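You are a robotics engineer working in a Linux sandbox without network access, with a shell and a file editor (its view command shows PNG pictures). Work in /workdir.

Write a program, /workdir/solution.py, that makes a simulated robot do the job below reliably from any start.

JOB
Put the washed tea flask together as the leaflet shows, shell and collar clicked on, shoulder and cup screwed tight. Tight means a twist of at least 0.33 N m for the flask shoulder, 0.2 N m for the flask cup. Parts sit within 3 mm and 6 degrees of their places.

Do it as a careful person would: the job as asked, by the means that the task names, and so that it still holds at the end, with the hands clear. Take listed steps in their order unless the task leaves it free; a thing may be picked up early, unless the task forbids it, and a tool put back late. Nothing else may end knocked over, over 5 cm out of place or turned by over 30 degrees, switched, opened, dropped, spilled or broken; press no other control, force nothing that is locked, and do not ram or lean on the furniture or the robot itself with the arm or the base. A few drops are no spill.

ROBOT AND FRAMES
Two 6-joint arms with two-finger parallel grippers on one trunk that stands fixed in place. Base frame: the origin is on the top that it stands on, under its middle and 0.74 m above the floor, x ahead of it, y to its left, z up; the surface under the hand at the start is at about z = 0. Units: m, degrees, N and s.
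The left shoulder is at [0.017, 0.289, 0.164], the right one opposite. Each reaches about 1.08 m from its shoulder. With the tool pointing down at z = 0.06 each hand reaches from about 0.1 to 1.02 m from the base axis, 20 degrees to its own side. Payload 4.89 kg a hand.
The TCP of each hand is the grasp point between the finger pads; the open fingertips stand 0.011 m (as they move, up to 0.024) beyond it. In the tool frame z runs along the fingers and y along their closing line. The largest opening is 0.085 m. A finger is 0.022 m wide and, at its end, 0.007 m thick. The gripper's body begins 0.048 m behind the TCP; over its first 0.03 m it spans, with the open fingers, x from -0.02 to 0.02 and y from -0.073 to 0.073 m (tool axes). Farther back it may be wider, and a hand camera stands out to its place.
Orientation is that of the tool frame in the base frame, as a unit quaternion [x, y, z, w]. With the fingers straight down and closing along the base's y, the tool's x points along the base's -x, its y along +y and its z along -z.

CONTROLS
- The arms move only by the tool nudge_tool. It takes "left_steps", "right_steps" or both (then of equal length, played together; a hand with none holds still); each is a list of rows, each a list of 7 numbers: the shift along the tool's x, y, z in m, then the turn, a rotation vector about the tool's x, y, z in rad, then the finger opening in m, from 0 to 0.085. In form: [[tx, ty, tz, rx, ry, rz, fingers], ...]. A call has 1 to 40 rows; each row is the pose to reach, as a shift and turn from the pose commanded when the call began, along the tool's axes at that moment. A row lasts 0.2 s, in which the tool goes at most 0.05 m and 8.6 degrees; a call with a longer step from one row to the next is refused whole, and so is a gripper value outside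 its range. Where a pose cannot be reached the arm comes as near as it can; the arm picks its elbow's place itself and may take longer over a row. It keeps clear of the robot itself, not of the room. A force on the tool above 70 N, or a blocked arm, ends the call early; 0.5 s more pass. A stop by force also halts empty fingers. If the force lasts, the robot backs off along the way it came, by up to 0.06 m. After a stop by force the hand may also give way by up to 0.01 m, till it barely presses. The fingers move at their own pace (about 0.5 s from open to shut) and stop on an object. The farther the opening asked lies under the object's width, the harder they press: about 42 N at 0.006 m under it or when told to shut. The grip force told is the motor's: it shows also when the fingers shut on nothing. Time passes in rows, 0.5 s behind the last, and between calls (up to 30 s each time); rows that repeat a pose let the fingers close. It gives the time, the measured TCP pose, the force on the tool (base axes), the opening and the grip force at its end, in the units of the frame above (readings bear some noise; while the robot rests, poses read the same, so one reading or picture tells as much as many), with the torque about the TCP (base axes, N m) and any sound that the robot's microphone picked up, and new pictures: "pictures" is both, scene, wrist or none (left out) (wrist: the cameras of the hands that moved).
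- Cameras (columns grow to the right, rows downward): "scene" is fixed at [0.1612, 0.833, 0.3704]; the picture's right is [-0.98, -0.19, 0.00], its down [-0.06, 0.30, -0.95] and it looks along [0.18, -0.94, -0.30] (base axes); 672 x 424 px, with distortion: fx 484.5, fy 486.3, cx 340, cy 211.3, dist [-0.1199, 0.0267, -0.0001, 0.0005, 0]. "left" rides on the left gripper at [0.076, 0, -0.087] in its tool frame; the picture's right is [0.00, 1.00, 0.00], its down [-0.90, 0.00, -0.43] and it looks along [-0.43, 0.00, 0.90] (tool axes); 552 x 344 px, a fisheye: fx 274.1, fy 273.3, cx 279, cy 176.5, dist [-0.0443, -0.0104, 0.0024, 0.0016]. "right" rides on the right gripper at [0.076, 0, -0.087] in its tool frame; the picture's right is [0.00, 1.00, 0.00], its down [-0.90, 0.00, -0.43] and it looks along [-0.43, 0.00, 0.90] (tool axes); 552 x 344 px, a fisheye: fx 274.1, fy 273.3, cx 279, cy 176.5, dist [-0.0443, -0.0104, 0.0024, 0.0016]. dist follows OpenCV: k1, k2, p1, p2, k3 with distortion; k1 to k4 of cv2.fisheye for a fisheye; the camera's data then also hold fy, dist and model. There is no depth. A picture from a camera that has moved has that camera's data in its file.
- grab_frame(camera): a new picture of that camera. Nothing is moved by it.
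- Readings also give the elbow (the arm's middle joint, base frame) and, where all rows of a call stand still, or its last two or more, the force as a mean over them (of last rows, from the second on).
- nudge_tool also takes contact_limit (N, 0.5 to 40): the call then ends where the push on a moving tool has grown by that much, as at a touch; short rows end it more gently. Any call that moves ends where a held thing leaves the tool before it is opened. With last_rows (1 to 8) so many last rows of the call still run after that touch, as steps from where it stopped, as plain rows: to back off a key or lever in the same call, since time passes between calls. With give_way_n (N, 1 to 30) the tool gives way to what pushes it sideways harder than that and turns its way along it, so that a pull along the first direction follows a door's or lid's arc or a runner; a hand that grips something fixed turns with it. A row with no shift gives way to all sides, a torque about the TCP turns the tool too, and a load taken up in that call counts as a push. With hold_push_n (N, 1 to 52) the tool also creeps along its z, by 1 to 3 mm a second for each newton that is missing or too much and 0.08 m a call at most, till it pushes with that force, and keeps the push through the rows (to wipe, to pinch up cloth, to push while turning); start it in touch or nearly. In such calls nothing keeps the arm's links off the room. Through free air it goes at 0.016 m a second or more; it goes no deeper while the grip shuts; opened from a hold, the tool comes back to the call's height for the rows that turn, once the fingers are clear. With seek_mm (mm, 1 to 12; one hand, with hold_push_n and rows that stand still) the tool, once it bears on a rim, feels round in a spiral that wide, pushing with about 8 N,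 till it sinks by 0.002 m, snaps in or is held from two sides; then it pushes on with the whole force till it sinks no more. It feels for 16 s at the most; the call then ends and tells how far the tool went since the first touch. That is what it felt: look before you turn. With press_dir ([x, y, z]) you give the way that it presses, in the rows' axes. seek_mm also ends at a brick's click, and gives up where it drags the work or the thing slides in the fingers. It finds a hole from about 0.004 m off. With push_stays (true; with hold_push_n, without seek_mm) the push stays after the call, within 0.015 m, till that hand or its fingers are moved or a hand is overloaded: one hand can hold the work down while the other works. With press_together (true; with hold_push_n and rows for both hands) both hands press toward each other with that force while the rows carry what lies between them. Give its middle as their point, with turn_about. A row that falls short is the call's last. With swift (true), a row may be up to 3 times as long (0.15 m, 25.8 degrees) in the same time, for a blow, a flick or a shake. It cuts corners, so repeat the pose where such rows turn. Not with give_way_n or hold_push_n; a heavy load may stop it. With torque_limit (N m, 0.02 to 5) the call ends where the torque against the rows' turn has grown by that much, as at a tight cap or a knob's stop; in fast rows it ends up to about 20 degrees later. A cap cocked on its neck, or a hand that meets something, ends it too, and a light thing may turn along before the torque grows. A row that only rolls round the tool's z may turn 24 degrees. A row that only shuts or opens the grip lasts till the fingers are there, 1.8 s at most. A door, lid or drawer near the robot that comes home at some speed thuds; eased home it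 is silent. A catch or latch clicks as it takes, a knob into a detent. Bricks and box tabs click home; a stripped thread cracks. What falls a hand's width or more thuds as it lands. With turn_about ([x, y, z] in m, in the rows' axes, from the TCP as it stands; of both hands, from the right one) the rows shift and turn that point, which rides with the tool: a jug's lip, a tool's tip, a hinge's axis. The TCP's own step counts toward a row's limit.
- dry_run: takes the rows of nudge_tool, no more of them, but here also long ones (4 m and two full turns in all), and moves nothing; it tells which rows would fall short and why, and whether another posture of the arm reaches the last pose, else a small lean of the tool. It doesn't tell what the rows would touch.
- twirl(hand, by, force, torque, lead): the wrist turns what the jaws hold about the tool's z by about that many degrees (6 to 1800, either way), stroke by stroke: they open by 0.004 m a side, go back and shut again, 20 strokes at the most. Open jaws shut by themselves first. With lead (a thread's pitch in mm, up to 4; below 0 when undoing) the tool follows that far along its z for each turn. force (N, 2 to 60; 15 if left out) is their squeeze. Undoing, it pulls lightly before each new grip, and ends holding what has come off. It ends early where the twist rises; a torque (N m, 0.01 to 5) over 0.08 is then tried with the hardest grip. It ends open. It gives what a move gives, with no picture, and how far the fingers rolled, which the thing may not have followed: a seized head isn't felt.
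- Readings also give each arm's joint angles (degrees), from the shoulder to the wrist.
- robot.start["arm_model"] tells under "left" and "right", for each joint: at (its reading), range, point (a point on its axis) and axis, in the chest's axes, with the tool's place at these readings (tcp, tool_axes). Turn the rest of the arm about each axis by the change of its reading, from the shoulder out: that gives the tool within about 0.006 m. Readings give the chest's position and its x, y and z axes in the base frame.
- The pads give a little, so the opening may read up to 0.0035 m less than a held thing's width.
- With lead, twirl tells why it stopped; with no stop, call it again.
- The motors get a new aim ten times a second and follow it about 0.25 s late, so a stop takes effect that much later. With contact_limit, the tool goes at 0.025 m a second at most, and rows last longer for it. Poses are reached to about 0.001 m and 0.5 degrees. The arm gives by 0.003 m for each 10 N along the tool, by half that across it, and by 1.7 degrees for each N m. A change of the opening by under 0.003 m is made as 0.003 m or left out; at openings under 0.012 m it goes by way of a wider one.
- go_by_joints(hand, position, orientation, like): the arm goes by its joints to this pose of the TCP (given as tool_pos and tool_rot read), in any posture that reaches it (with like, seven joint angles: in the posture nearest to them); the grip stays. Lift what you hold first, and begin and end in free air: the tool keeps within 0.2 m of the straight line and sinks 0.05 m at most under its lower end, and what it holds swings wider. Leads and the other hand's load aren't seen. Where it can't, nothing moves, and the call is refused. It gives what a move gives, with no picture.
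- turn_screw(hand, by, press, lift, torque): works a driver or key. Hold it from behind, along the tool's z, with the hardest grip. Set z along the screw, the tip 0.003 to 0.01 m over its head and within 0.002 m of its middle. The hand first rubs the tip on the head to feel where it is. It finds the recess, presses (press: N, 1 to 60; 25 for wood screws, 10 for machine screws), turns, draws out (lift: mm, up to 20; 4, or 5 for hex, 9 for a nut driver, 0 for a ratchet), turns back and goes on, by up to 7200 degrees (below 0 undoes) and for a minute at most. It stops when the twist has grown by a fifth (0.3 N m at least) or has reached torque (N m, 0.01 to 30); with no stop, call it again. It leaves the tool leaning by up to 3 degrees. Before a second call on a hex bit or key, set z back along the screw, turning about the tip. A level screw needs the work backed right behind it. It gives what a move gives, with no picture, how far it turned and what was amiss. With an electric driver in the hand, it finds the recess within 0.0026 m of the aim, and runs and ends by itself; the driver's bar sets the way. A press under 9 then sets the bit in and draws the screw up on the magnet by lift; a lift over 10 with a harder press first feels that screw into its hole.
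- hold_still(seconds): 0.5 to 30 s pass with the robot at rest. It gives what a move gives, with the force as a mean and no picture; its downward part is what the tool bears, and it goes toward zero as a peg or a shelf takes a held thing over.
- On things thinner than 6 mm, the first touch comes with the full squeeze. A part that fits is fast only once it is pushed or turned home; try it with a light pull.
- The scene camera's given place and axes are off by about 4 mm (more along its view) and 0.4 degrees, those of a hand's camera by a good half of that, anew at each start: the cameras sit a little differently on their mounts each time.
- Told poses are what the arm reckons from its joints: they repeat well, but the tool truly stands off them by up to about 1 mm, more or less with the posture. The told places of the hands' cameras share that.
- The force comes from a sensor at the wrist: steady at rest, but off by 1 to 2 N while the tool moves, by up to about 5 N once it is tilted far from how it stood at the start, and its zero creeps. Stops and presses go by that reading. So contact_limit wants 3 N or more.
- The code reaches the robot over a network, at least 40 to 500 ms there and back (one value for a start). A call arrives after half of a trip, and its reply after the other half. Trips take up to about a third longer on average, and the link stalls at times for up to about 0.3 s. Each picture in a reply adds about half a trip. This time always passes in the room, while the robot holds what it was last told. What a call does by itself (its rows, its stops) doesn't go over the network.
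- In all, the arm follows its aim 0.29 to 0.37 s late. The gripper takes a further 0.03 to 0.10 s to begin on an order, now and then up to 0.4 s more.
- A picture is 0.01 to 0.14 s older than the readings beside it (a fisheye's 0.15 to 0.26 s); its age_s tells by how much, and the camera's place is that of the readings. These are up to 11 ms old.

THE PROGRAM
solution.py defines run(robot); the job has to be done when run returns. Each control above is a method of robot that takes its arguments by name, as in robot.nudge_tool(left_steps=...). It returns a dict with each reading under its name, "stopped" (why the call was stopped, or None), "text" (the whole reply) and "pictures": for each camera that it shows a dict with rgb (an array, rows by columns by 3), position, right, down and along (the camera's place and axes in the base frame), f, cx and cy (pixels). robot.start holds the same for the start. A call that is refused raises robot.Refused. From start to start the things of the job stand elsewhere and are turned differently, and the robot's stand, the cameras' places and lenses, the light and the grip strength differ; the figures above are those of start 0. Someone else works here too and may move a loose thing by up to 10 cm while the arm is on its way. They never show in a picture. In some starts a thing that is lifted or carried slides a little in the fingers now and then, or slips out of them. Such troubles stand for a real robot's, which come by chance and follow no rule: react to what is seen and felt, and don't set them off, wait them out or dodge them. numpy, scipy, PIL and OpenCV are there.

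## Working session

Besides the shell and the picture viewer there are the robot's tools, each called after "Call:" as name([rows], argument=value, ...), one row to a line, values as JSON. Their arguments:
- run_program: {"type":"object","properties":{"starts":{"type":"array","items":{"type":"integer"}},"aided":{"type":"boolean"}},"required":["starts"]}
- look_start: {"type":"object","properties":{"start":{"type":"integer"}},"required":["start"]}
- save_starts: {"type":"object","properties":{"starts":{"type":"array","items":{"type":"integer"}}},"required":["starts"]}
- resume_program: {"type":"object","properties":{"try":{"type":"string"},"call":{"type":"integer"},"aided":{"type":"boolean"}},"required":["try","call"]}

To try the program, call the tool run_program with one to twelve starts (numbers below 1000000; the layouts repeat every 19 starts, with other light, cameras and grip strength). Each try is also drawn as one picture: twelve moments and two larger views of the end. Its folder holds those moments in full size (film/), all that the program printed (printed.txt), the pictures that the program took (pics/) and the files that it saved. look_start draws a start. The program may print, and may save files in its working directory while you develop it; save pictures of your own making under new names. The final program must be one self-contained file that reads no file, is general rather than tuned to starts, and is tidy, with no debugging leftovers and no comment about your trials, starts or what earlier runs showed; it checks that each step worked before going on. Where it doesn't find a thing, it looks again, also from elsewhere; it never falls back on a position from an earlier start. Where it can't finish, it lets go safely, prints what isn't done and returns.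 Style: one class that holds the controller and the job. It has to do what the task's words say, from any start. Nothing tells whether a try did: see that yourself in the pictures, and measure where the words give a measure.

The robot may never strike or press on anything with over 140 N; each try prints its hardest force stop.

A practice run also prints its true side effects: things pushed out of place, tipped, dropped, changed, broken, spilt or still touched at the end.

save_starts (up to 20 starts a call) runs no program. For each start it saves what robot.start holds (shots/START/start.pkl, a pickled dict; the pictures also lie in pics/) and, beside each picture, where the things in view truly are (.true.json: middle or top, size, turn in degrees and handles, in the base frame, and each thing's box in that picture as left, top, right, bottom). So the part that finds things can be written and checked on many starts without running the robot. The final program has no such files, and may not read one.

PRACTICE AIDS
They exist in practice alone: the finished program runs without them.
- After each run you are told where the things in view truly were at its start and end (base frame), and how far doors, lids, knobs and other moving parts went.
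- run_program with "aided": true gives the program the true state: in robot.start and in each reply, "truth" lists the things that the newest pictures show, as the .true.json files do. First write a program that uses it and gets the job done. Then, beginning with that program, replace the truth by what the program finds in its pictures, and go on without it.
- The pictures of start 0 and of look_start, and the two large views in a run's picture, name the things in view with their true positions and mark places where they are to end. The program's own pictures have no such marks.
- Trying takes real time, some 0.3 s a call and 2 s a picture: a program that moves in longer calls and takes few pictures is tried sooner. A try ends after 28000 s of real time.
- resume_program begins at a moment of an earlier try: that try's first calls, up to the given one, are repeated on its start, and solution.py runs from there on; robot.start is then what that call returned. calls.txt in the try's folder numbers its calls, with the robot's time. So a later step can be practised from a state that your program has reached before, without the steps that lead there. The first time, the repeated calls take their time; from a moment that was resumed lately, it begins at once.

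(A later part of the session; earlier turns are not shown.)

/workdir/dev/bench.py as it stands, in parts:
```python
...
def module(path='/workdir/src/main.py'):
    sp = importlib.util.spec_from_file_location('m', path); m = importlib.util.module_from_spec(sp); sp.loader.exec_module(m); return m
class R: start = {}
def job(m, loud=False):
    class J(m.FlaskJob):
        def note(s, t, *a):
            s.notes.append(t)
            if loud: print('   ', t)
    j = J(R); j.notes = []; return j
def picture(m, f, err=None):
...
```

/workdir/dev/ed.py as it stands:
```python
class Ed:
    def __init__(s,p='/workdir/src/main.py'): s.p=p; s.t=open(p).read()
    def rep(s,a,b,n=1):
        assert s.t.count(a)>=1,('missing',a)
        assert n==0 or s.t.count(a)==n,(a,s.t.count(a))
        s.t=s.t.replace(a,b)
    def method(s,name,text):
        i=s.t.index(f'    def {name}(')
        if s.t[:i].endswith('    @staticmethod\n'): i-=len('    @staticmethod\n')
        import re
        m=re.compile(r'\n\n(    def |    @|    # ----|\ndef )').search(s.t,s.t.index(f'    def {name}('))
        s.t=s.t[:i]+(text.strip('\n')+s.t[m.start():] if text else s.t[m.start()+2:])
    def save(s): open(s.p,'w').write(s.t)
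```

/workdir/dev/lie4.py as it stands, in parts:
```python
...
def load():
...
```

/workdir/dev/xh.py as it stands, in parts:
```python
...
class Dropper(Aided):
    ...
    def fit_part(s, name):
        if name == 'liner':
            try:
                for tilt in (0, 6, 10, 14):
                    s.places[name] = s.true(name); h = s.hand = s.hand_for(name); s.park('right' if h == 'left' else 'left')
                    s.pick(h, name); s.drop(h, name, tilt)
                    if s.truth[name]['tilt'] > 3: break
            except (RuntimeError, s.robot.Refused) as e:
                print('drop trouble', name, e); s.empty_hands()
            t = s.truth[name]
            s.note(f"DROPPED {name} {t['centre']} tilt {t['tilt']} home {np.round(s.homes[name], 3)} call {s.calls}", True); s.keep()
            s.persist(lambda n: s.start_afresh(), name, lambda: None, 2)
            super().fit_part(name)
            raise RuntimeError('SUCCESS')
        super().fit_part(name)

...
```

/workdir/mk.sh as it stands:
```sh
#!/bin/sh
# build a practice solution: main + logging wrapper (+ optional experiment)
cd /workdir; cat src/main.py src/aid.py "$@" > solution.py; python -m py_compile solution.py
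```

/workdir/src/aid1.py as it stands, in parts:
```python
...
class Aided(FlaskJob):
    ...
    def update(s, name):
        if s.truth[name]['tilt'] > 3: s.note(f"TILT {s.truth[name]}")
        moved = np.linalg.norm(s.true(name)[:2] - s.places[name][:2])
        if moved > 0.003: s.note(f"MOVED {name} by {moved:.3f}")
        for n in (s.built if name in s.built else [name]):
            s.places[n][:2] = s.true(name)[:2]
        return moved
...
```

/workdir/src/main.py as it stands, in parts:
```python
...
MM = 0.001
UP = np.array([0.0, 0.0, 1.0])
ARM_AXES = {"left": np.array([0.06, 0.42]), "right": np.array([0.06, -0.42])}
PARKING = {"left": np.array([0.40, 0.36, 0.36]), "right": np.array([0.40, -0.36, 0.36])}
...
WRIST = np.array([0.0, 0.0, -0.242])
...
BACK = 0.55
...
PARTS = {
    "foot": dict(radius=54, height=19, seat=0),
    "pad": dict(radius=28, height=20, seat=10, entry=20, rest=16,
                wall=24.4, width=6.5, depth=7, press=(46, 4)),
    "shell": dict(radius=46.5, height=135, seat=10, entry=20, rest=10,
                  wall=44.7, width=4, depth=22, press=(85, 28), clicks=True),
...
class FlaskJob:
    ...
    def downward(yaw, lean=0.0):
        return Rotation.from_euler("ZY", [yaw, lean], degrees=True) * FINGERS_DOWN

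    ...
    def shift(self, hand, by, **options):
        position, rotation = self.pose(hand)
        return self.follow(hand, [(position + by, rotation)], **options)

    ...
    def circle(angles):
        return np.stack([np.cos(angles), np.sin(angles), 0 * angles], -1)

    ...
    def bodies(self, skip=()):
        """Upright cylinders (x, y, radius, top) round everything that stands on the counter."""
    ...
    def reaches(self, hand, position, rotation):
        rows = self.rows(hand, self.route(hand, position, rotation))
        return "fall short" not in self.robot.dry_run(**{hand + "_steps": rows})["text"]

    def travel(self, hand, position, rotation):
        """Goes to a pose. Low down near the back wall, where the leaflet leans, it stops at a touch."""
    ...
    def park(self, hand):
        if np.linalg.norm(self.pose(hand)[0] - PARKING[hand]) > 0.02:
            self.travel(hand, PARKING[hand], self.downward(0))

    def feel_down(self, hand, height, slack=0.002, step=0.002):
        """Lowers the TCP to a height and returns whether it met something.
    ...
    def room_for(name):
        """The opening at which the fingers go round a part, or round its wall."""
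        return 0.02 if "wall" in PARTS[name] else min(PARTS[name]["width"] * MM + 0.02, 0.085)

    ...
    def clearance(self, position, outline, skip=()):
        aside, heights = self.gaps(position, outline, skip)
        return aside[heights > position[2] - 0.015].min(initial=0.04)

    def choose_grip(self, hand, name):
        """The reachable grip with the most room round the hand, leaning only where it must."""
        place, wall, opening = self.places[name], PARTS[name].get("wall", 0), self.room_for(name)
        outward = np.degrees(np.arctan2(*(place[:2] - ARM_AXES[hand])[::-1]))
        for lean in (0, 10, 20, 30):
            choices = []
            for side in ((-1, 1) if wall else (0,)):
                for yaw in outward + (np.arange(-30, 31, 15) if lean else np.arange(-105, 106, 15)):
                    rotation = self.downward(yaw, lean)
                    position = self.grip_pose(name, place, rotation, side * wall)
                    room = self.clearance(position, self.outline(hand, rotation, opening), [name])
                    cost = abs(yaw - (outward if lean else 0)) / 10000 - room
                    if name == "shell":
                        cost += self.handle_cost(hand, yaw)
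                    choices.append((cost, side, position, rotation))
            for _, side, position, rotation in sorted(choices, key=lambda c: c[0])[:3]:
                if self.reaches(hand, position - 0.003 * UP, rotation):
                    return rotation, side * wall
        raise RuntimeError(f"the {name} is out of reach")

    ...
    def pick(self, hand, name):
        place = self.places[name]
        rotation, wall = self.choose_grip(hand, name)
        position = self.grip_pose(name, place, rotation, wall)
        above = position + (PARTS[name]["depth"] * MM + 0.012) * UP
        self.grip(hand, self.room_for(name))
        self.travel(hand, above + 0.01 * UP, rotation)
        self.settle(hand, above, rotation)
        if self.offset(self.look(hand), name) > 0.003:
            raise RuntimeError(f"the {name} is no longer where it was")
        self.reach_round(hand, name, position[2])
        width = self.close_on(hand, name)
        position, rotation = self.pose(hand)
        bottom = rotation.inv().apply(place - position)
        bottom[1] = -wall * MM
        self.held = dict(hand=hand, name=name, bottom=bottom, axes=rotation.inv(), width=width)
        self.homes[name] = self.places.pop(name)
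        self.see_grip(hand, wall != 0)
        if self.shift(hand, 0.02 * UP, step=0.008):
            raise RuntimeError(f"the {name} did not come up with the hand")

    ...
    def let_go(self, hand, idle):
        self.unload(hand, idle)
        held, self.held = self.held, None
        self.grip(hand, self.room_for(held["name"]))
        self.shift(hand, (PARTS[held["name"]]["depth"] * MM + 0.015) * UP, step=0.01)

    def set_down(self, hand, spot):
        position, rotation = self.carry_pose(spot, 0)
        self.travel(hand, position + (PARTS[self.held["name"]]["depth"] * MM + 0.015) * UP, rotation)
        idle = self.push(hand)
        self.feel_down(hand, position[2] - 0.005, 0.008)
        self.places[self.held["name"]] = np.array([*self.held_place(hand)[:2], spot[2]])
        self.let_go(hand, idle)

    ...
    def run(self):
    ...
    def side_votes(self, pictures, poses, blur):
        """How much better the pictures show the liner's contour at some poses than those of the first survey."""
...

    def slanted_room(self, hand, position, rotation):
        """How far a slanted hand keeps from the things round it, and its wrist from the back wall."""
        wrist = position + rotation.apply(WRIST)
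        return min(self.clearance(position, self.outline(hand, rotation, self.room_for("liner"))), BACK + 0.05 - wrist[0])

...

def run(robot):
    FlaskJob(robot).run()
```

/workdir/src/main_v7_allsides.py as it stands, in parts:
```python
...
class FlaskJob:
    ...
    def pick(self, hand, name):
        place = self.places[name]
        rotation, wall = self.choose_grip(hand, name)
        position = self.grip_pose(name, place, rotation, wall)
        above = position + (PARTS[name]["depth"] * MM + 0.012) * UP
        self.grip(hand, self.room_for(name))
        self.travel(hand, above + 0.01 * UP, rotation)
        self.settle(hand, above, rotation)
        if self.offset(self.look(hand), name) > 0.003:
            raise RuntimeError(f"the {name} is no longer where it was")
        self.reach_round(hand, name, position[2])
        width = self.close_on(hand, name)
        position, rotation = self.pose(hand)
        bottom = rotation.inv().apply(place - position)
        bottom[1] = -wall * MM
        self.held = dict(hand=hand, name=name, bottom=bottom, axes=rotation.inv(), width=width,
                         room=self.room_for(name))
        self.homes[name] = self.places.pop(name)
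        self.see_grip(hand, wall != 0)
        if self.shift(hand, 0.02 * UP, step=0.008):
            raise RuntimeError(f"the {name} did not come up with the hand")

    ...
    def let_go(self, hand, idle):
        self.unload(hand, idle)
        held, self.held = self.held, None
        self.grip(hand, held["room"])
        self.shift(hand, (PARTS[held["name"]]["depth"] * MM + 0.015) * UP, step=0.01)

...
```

```bash
cd /workdir && python - <<'EOF'
import sys; sys.path.insert(0,'dev')
from ed import Ed
e=Ed()
i=e.t.index('# The liner topples easily'); j=e.t.index('class FlaskJob')
e.t=e.t[:i]+'''# The liner topples easily if it slips out. Its profile as (radius, height), the height of its axis when it
# lies, the least match, and the grips on it then, the surest first, as (height, width, slant to its axis).
LYING = dict(profile=[(21, 0), (21, 9), (34, 15), (36.5, 26), (36.5, 138), (24, 158), (15, 161), (15, 185)],
             axis=41, least=0.22, grips=[(105, 73, 78), (105, 73, 90), (175, 32, 78), (175, 32, 95)])


'''+e.t[j:]
e.rep('at a pose: x, y and z of its middle and the heading of its neck','at a pose: x, y and z of its middle, heading and rise of its neck')
e.rep('''            along = self.circle(poses[steep, 3])
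''','''            along = self.circle(poses[steep, 3]) * np.cos(poses[steep, 4:]) + UP * np.sin(poses[steep, 4:])
''')
e.method('find_lying','''
    def find_lying(self, pictures):
        """Closes in on the pose, away from all else, that the pictures bear out best. Returns how well, and it."""
        things, level = np.r_[self.bodies(), [[*axis, 0.15, 0] for axis in ARM_AXES.values()]], LYING["axis"] * MM
        poses = np.array([*product(np.arange(0.14, 0.61, 0.008), np.arange(-0.56, 0.56, 0.008), [level],
                                   np.arange(24) * np.pi / 12, [0])])
        poses = poses[(np.linalg.norm(poses[:, None, :2] - things[:, :2], axis=2) > things[:, 2] + 0.02).all(1)]
        steps = np.array([*product((-1, 0, 1), repeat=5)]) * [0.004, 0.004, 0.002, 0.08, 0.07]
        for spread in 0.7 ** np.arange(7):
            votes = self.side_votes(pictures, poses, 0.5 + 2 * spread) - 2 * np.abs(poses[:, 2] - level)
            best = poses[np.argsort(-votes)[:60]]
            poses = np.concatenate(best[:, None] + spread * steps)
        return votes.max(), best[0]
''')
e.rep('import itertools\n','from itertools import product\n')
e.rep('itertools.product','product')
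e.save()
EOF
cat > dev/lie6.py <<'EOF'
import sys; sys.path.insert(0,'dev')
from bench import *
m=module(); MM=0.001
np.set_printoptions(precision=3)
for r in sys.argv[1:]:
    fs=[f for f in sorted(glob.glob(f'runs/{r}/shot_*')) if '_survey_' in f or 'after' in f]
    if r[:3] in ('085','087'):
        groups=[fs[k:k+12] for k in range(12,len(fs),12)]
        def ok(g):
            T={t['name'].split()[-1]:t for f in g for t in pickle.load(open(f,'rb'))['truth']}
            return 'liner' in T and T['liner']['tilt']>20
        groups=[g for g in groups if ok(g)]
        if not groups: continue
        g=groups[0]
    else: g=fs[12:24] if r in ('072_start179','084_start222','084_start224') else fs[-12:]
    pics=[picture(m,f) for f in g]; j=job(m); j.first_sight=[picture(m,f) for f in fs[:12]]
    for p in pics: j.mounts[p['hand']]=p['mount']
    T={t['name'].split()[-1]:t for p in pics for t in p['truth']}
    n='liner'
    if n not in T: print(r,'no liner'); continue
    j.places={k:np.array([*T[k]['centre'][:2],0.004]) for k in m.PARTS if k in T and k!=n}
    t0=time.time(); v,p=j.find_lying(pics)
    print(r,'rise',90-T[n]['tilt'],f'found {np.degrees(p[4]):.0f} vote {v:.2f}',p,'err',np.round((p[:3]-T[n]['centre'])*1e3),f'{time.time()-t0:.0f}s',flush=True)
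EOF
ls runs | grep -E '^(079|081|084|085|087|072_start179)' | xargs -P 2 -n 1 python dev/lie6.py 2>&1 | sort
```

```text
072_start179 rise 0 found 1 vote 0.50 [0.359 0.238 0.041 2.067 0.011] err [0. 1. 0.] 10s
079_start200 rise 90 found 2 vote 0.22 [ 0.31  -0.365  0.04   3.254  0.029] err [-110. -508.  -57.] 8s
079_start201 rise 0 found 0 vote 0.49 [ 0.528 -0.157  0.041  4.732  0.008] err [-1. -0.  4.] 9s
079_start202 rise -2 found -0 vote 0.44 [ 0.494  0.07   0.044  0.911 -0.008] err [-0. -0.  2.] 10s
079_start203 rise 90 found 7 vote 0.16 [0.608 0.217 0.042 4.613 0.121] err [259.  71. -55.] 7s
079_start204 rise 90 found -11 vote 0.20 [ 0.316  0.388  0.039  5.719 -0.194] err [-164.  191.  -58.] 8s
079_start205 rise 4 found 4 vote 0.47 [0.528 0.027 0.044 5.92  0.075] err [ 0. -1. -1.] 8s
081_start206 rise 90 found -11 vote 0.10 [ 0.613 -0.079  0.041  1.623 -0.194] err [124. -87. -52.] 8s
081_start207 rise 90 found -10 vote 0.12 [ 0.614 -0.264  0.041  1.528 -0.17 ] err [ 109. -308.  -56.] 9s
081_start208 rise 0 found -3 vote 0.38 [ 0.569 -0.186  0.037  4.823 -0.06 ] err [-1. -2.  1.] 8s
081_start209 rise 6 found 5 vote 0.54 [0.315 0.023 0.044 2.319 0.085] err [1. 0. 1.] 11s
081_start210 rise 4 found 4 vote 0.45 [0.473 0.111 0.046 0.785 0.071] err [ 0. -1.  1.] 11s
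081_start211 rise 3 found 3 vote 0.34 [0.541 0.327 0.046 1.154 0.053] err [1. 0. 2.] 9s
084_start220 rise 0 found -4 vote 0.35 [ 0.529 -0.155  0.035  4.792 -0.068] err [ 8.  5. -2.] 11s
084_start221 rise 90 found 9 vote 0.29 [ 0.23  -0.32   0.041  4.045  0.165] err [ -63. -258.  -71.] 9s
084_start222 rise 3 found -2 vote 0.35 [ 0.484  0.129  0.035 -0.078 -0.034] err [11. -2. -9.] 10s
084_start223 rise 0 found 1 vote 0.26 [0.526 0.306 0.042 1.931 0.01 ] err [4. 2. 1.] 9s
084_start224 rise 0 found 2 vote 0.41 [0.36  0.123 0.038 1.904 0.032] err [ 0. -1. -3.] 12s
084_start225 rise -1 found 4 vote 0.43 [0.587 0.123 0.043 1.595 0.077] err [ 2. -0. -1.] 10s
085_start220 rise 0 found 0 vote 0.47 [ 0.529 -0.163  0.037  4.712  0.005] err [-1. -1.  1.] 8s
085_start225 rise -4 found -3 vote 0.46 [ 0.491  0.164  0.045  1.023 -0.06 ] err [0. 1. 2.] 9s
085_start227 rise 4 found 4 vote 0.40 [ 0.391 -0.149  0.041  3.853  0.077] err [-1. -1.  0.] 10s
085_start228 rise 0 found -1 vote 0.50 [ 0.504 -0.173  0.041  4.787 -0.009] err [ 0. -0.  4.] 8s
085_start230 rise 35 found -1 vote 0.36 [ 0.576  0.203  0.041  3.142 -0.013] err [ -8.   5. -34.] 8s
087_start223 rise 36 found -12 vote 0.38 [ 0.573  0.183  0.035  3.128 -0.206] err [-12.   0. -41.] 9s
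087_start227 rise 3 found 5 vote 0.39 [ 0.388 -0.151  0.041  3.778  0.082] err [-1. -1. -0.] 10s
087_start229 rise -10 found -10 vote 0.55 [ 0.487 -0.012  0.043  4.216 -0.172] err [ 0. -1.  0.] 11s
087_start230 rise -7 found -3 vote 0.54 [ 0.509  0.099  0.045  4.974 -0.049] err [-1. -1.  4.] 9s
087_start231 rise 0 found 3 vote 0.34 [0.204 0.221 0.04  2.821 0.048] err [ 0. -0. -1.] 9s
087_start232 rise 0 found -0 vote 0.45 [ 0.385  0.157  0.042  2.746 -0.004] err [-1.  0.  1.] 11s
087_start233 rise 0 found -1 vote 0.37 [ 0.488  0.22   0.039  2.094 -0.021] err [ 1. -2. -2.] 8s
087_start234 rise 0 found -2 vote 0.37 [ 0.569 -0.034  0.044  4.806 -0.026] err [ 1.  1. -3.] 9s
087_start235 rise -5 found 1 vote 0.40 [0.488 0.106 0.046 1.162 0.015] err [-1. -1.  2.] 8s
087_start236 rise 0 found 0 vote 0.46 [0.337 0.216 0.041 2.326 0.004] err [0. 1. 0.] 8s
```

```bash
cd /workdir && python - <<'EOF'
import sys; sys.path.insert(0,'dev')
from ed import Ed
e=Ed()
e.rep('''as (height, width, slant to its axis).''','''as (height, width, slants to its axis).''')
e.rep('''grips=[(105, 73, 78), (105, 73, 90), (175, 32, 78), (175, 32, 95)])''','''grips=[(110, 73, (78, 90)), (175, 32, (78, 95))])''')
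e.rep('''axes=rotation.inv(), width=width)''','''axes=rotation.inv(), width=width,
                         room=self.room_for(name))''')
e.rep('''self.grip(hand, self.room_for(held["name"]))''','''self.grip(hand, held["room"])''')
i=e.t.index('    def slanted_room'); j=e.t.index('def run(robot)')
e.t=e.t[:i]+'''    def slanted_room(self, hand, position, rotation, opening):
        """How far a slanted hand and its wrist keep from the things round them, the counter and the back wall."""
        wrist = rotation.apply(WRIST)
        underside = np.linspace(0.6 * wrist, 1.2 * wrist, 3)[:, None] + 0.05 * (self.circle(np.arange(6)) - UP)
        outline = np.r_[self.outline(hand, rotation, opening), *underside]
        return min(self.clearance(position, outline), position[2] + outline[:, 2].min() - 0.005,
                   BACK + 0.05 - (position + wrist)[0])

    def choose_slant(self, pose, height, slants, opening):
        """A hand, its grip on the lying liner, a spot where a part stood before and the pose that stands it there.

        At that spot the hand slants across its arm and away from the flask, which keeps the arm off the counter.
        """
        lying = Rotation.from_euler("ZY", [pose[3], np.pi / 2 - pose[4]])
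        things, choices = self.bodies(), []
        for (hand, own), angle, side, name, turn in product((("left", 1), ("right", -1)), slants, (0, 1),
                                                            ("liner", "shell", "pad"), (-90, 90, -65, 65)):
            slant = self.downward(180, angle) if side else self.downward(0, -angle)
            grip, spot = height * MM * UP - slant.apply([0, 0, 0.004]), self.homes[name]
            taking = pose[:3] + lying.apply(grip - PARTS["liner"]["height"] / 2 * MM * UP), lying * slant
            spin = Rotation.from_euler("z", self.outward(hand, spot) + 180 + turn, degrees=True)
            setting = spot + spin.apply(grip), spin * slant
            room = min(self.slanted_room(hand, *taking, opening), self.slanted_room(hand, *setting, opening),
                       *(np.linalg.norm(things[:, :2] - spot[:2], axis=1) - things[:, 2] - 0.035))
            if room > 0 and own * (setting[0] + setting[1].apply(WRIST) - self.places["foot"])[1] > 0.13:
                cost = angle / 1000 + 0.005 * (name == "pad") - 0.01 * own * pose[1] - min(room, 0.015)
                choices.append((cost, hand, taking, spot, setting))
        for _, hand, taking, spot, setting in sorted(choices, key=lambda choice: choice[0]):
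            if self.reaches(hand, *taking) and self.reaches(hand, *setting):
                return hand, taking, spot, setting
        return None

    def stand_up(self, pictures):
        """Stands the liner up again if the pictures show it lying."""
        vote, pose = self.find_lying(pictures)
        self.note(f"lying {np.round(pose, 3)} vote {vote:.2f}", True)
        if vote < LYING["least"]:
            return
        for height, width, slants in LYING["grips"]:
            opening = min(width * MM + 0.02, 0.085)
            choice = self.choose_slant(pose, height, slants, opening)
            if choice is None:
                continue
            hand, (position, rotation), spot, (target, upright) = choice
            self.note(f"stand up {hand} {height} {np.round(position, 3)} {np.round(rotation.apply(UP), 2)} to {np.round(spot, 3)} {np.round(upright.apply(UP), 2)}", True)
            self.grip(hand, opening)
            self.travel(hand, position + 0.09 * UP, rotation)
            self.feel_down(hand, position[2], step=0.003)
            if self.pose(hand)[0][2] < position[2] + 0.003 and abs(self.grip(hand, 0.0) - width * MM) < 0.0025:
                self.held = dict(hand=hand, name="liner", bottom=upright.inv().apply(spot - target),
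                                 axes=upright.inv(), width=self.state[hand + "_grip_width"], room=opening)
                self.homes["liner"] = spot
                self.shift(hand, (PARKING[hand][2] - position[2]) * UP, step=0.02)
                self.set_down(hand, spot)
                self.shift(hand, 0.12 * UP)
                self.park(hand)
                return
            self.grip(hand, opening)
            self.park(hand)
        raise RuntimeError("the liner lies on its side where it cannot be taken")


'''+e.t[j:]
e.rep('''        outward = np.degrees(np.arctan2(*(place[:2] - ARM_AXES[hand])[::-1]))
''','''        outward = self.outward(hand, place)
''',2)
e.rep('''    @staticmethod
    def heading(hand, position):''','''    @staticmethod
    def outward(hand, position):
        return np.degrees(np.arctan2(*(position[:2] - ARM_AXES[hand])[::-1]))

    @staticmethod
    def heading(hand, position):''')
e.save()
EOF
cat > dev/sl2.py <<'EOF'
import sys; sys.path.insert(0,'dev')
from bench import *
np.set_printoptions(precision=3)
m=module(); MM=0.001; UP=m.UP
C={'087_start227':(301,[0.388,-0.151,0.041,3.778,0.082]),'087_start231':(176,[0.204,0.221,0.04,2.821,0.048]),'087_start236':(159,[0.337,0.216,0.041,2.326,0.004]),'087_start229':(180,[0.487,-0.012,0.043,4.216,-0.172]),'087_start234':(161,[0.569,-0.034,0.044,4.806,-0.026]),'087_start235':(158,[0.488,0.106,0.046,1.162,0.015])}
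for r,(c,pose) in C.items():
    j=job(m); j.__dict__.update(pickle.load(open(f'runs/{r}/state_{c}.pkl','rb'))); pose=np.array(pose); j.places.pop('liner',None)
    for h,w,sl in m.LYING['grips']:
        tried=[]
        j.reaches=lambda hand,p,rot: tried.append((hand,round(float(np.linalg.norm((p+rot.apply(m.WRIST))[:2]-m.ARM_AXES[hand])),2))) and False
        j.choose_slant(pose,h,sl,min(w*MM+0.02,0.085)); print(r,h,len(tried),list(dict.fromkeys(tried)))
EOF
python dev/sl2.py
```

```text
087_start227 110 0 []
087_start227 175 12 [('right', 0.31), ('left', 0.68), ('right', 0.38), ('left', 0.66)]
087_start231 110 16 [('left', 0.2), ('right', 0.67), ('left', 0.24), ('right', 0.66)]
087_start231 175 16 [('left', 0.16), ('right', 0.68), ('left', 0.21), ('right', 0.66)]
087_start236 110 16 [('left', 0.28), ('right', 0.72), ('right', 0.7), ('left', 0.33)]
087_start236 175 16 [('left', 0.21), ('right', 0.76), ('left', 0.29), ('right', 0.72)]
087_start229 110 22 [('right', 0.49), ('left', 0.65), ('right', 0.53), ('left', 0.63)]
087_start229 175 22 [('right', 0.43), ('left', 0.68), ('right', 0.49), ('left', 0.64)]
087_start234 110 8 [('left', 0.74), ('left', 0.7)]
087_start234 175 8 [('left', 0.79), ('left', 0.73)]
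087_start235 110 12 [('right', 0.74), ('left', 0.52), ('left', 0.53), ('right', 0.69)]
087_start235 175 12 [('right', 0.8), ('left', 0.52), ('right', 0.73)]
```

```bash
cd /workdir && sed -i 's/s.persist(lambda n: s.start_afresh(), name, lambda: None, 2)/s.persist(lambda n: s.start_afresh(), name, lambda: None, 3)/' dev/xh.py && ./mk.sh dev/xh.py
```

```text
(no output)
```

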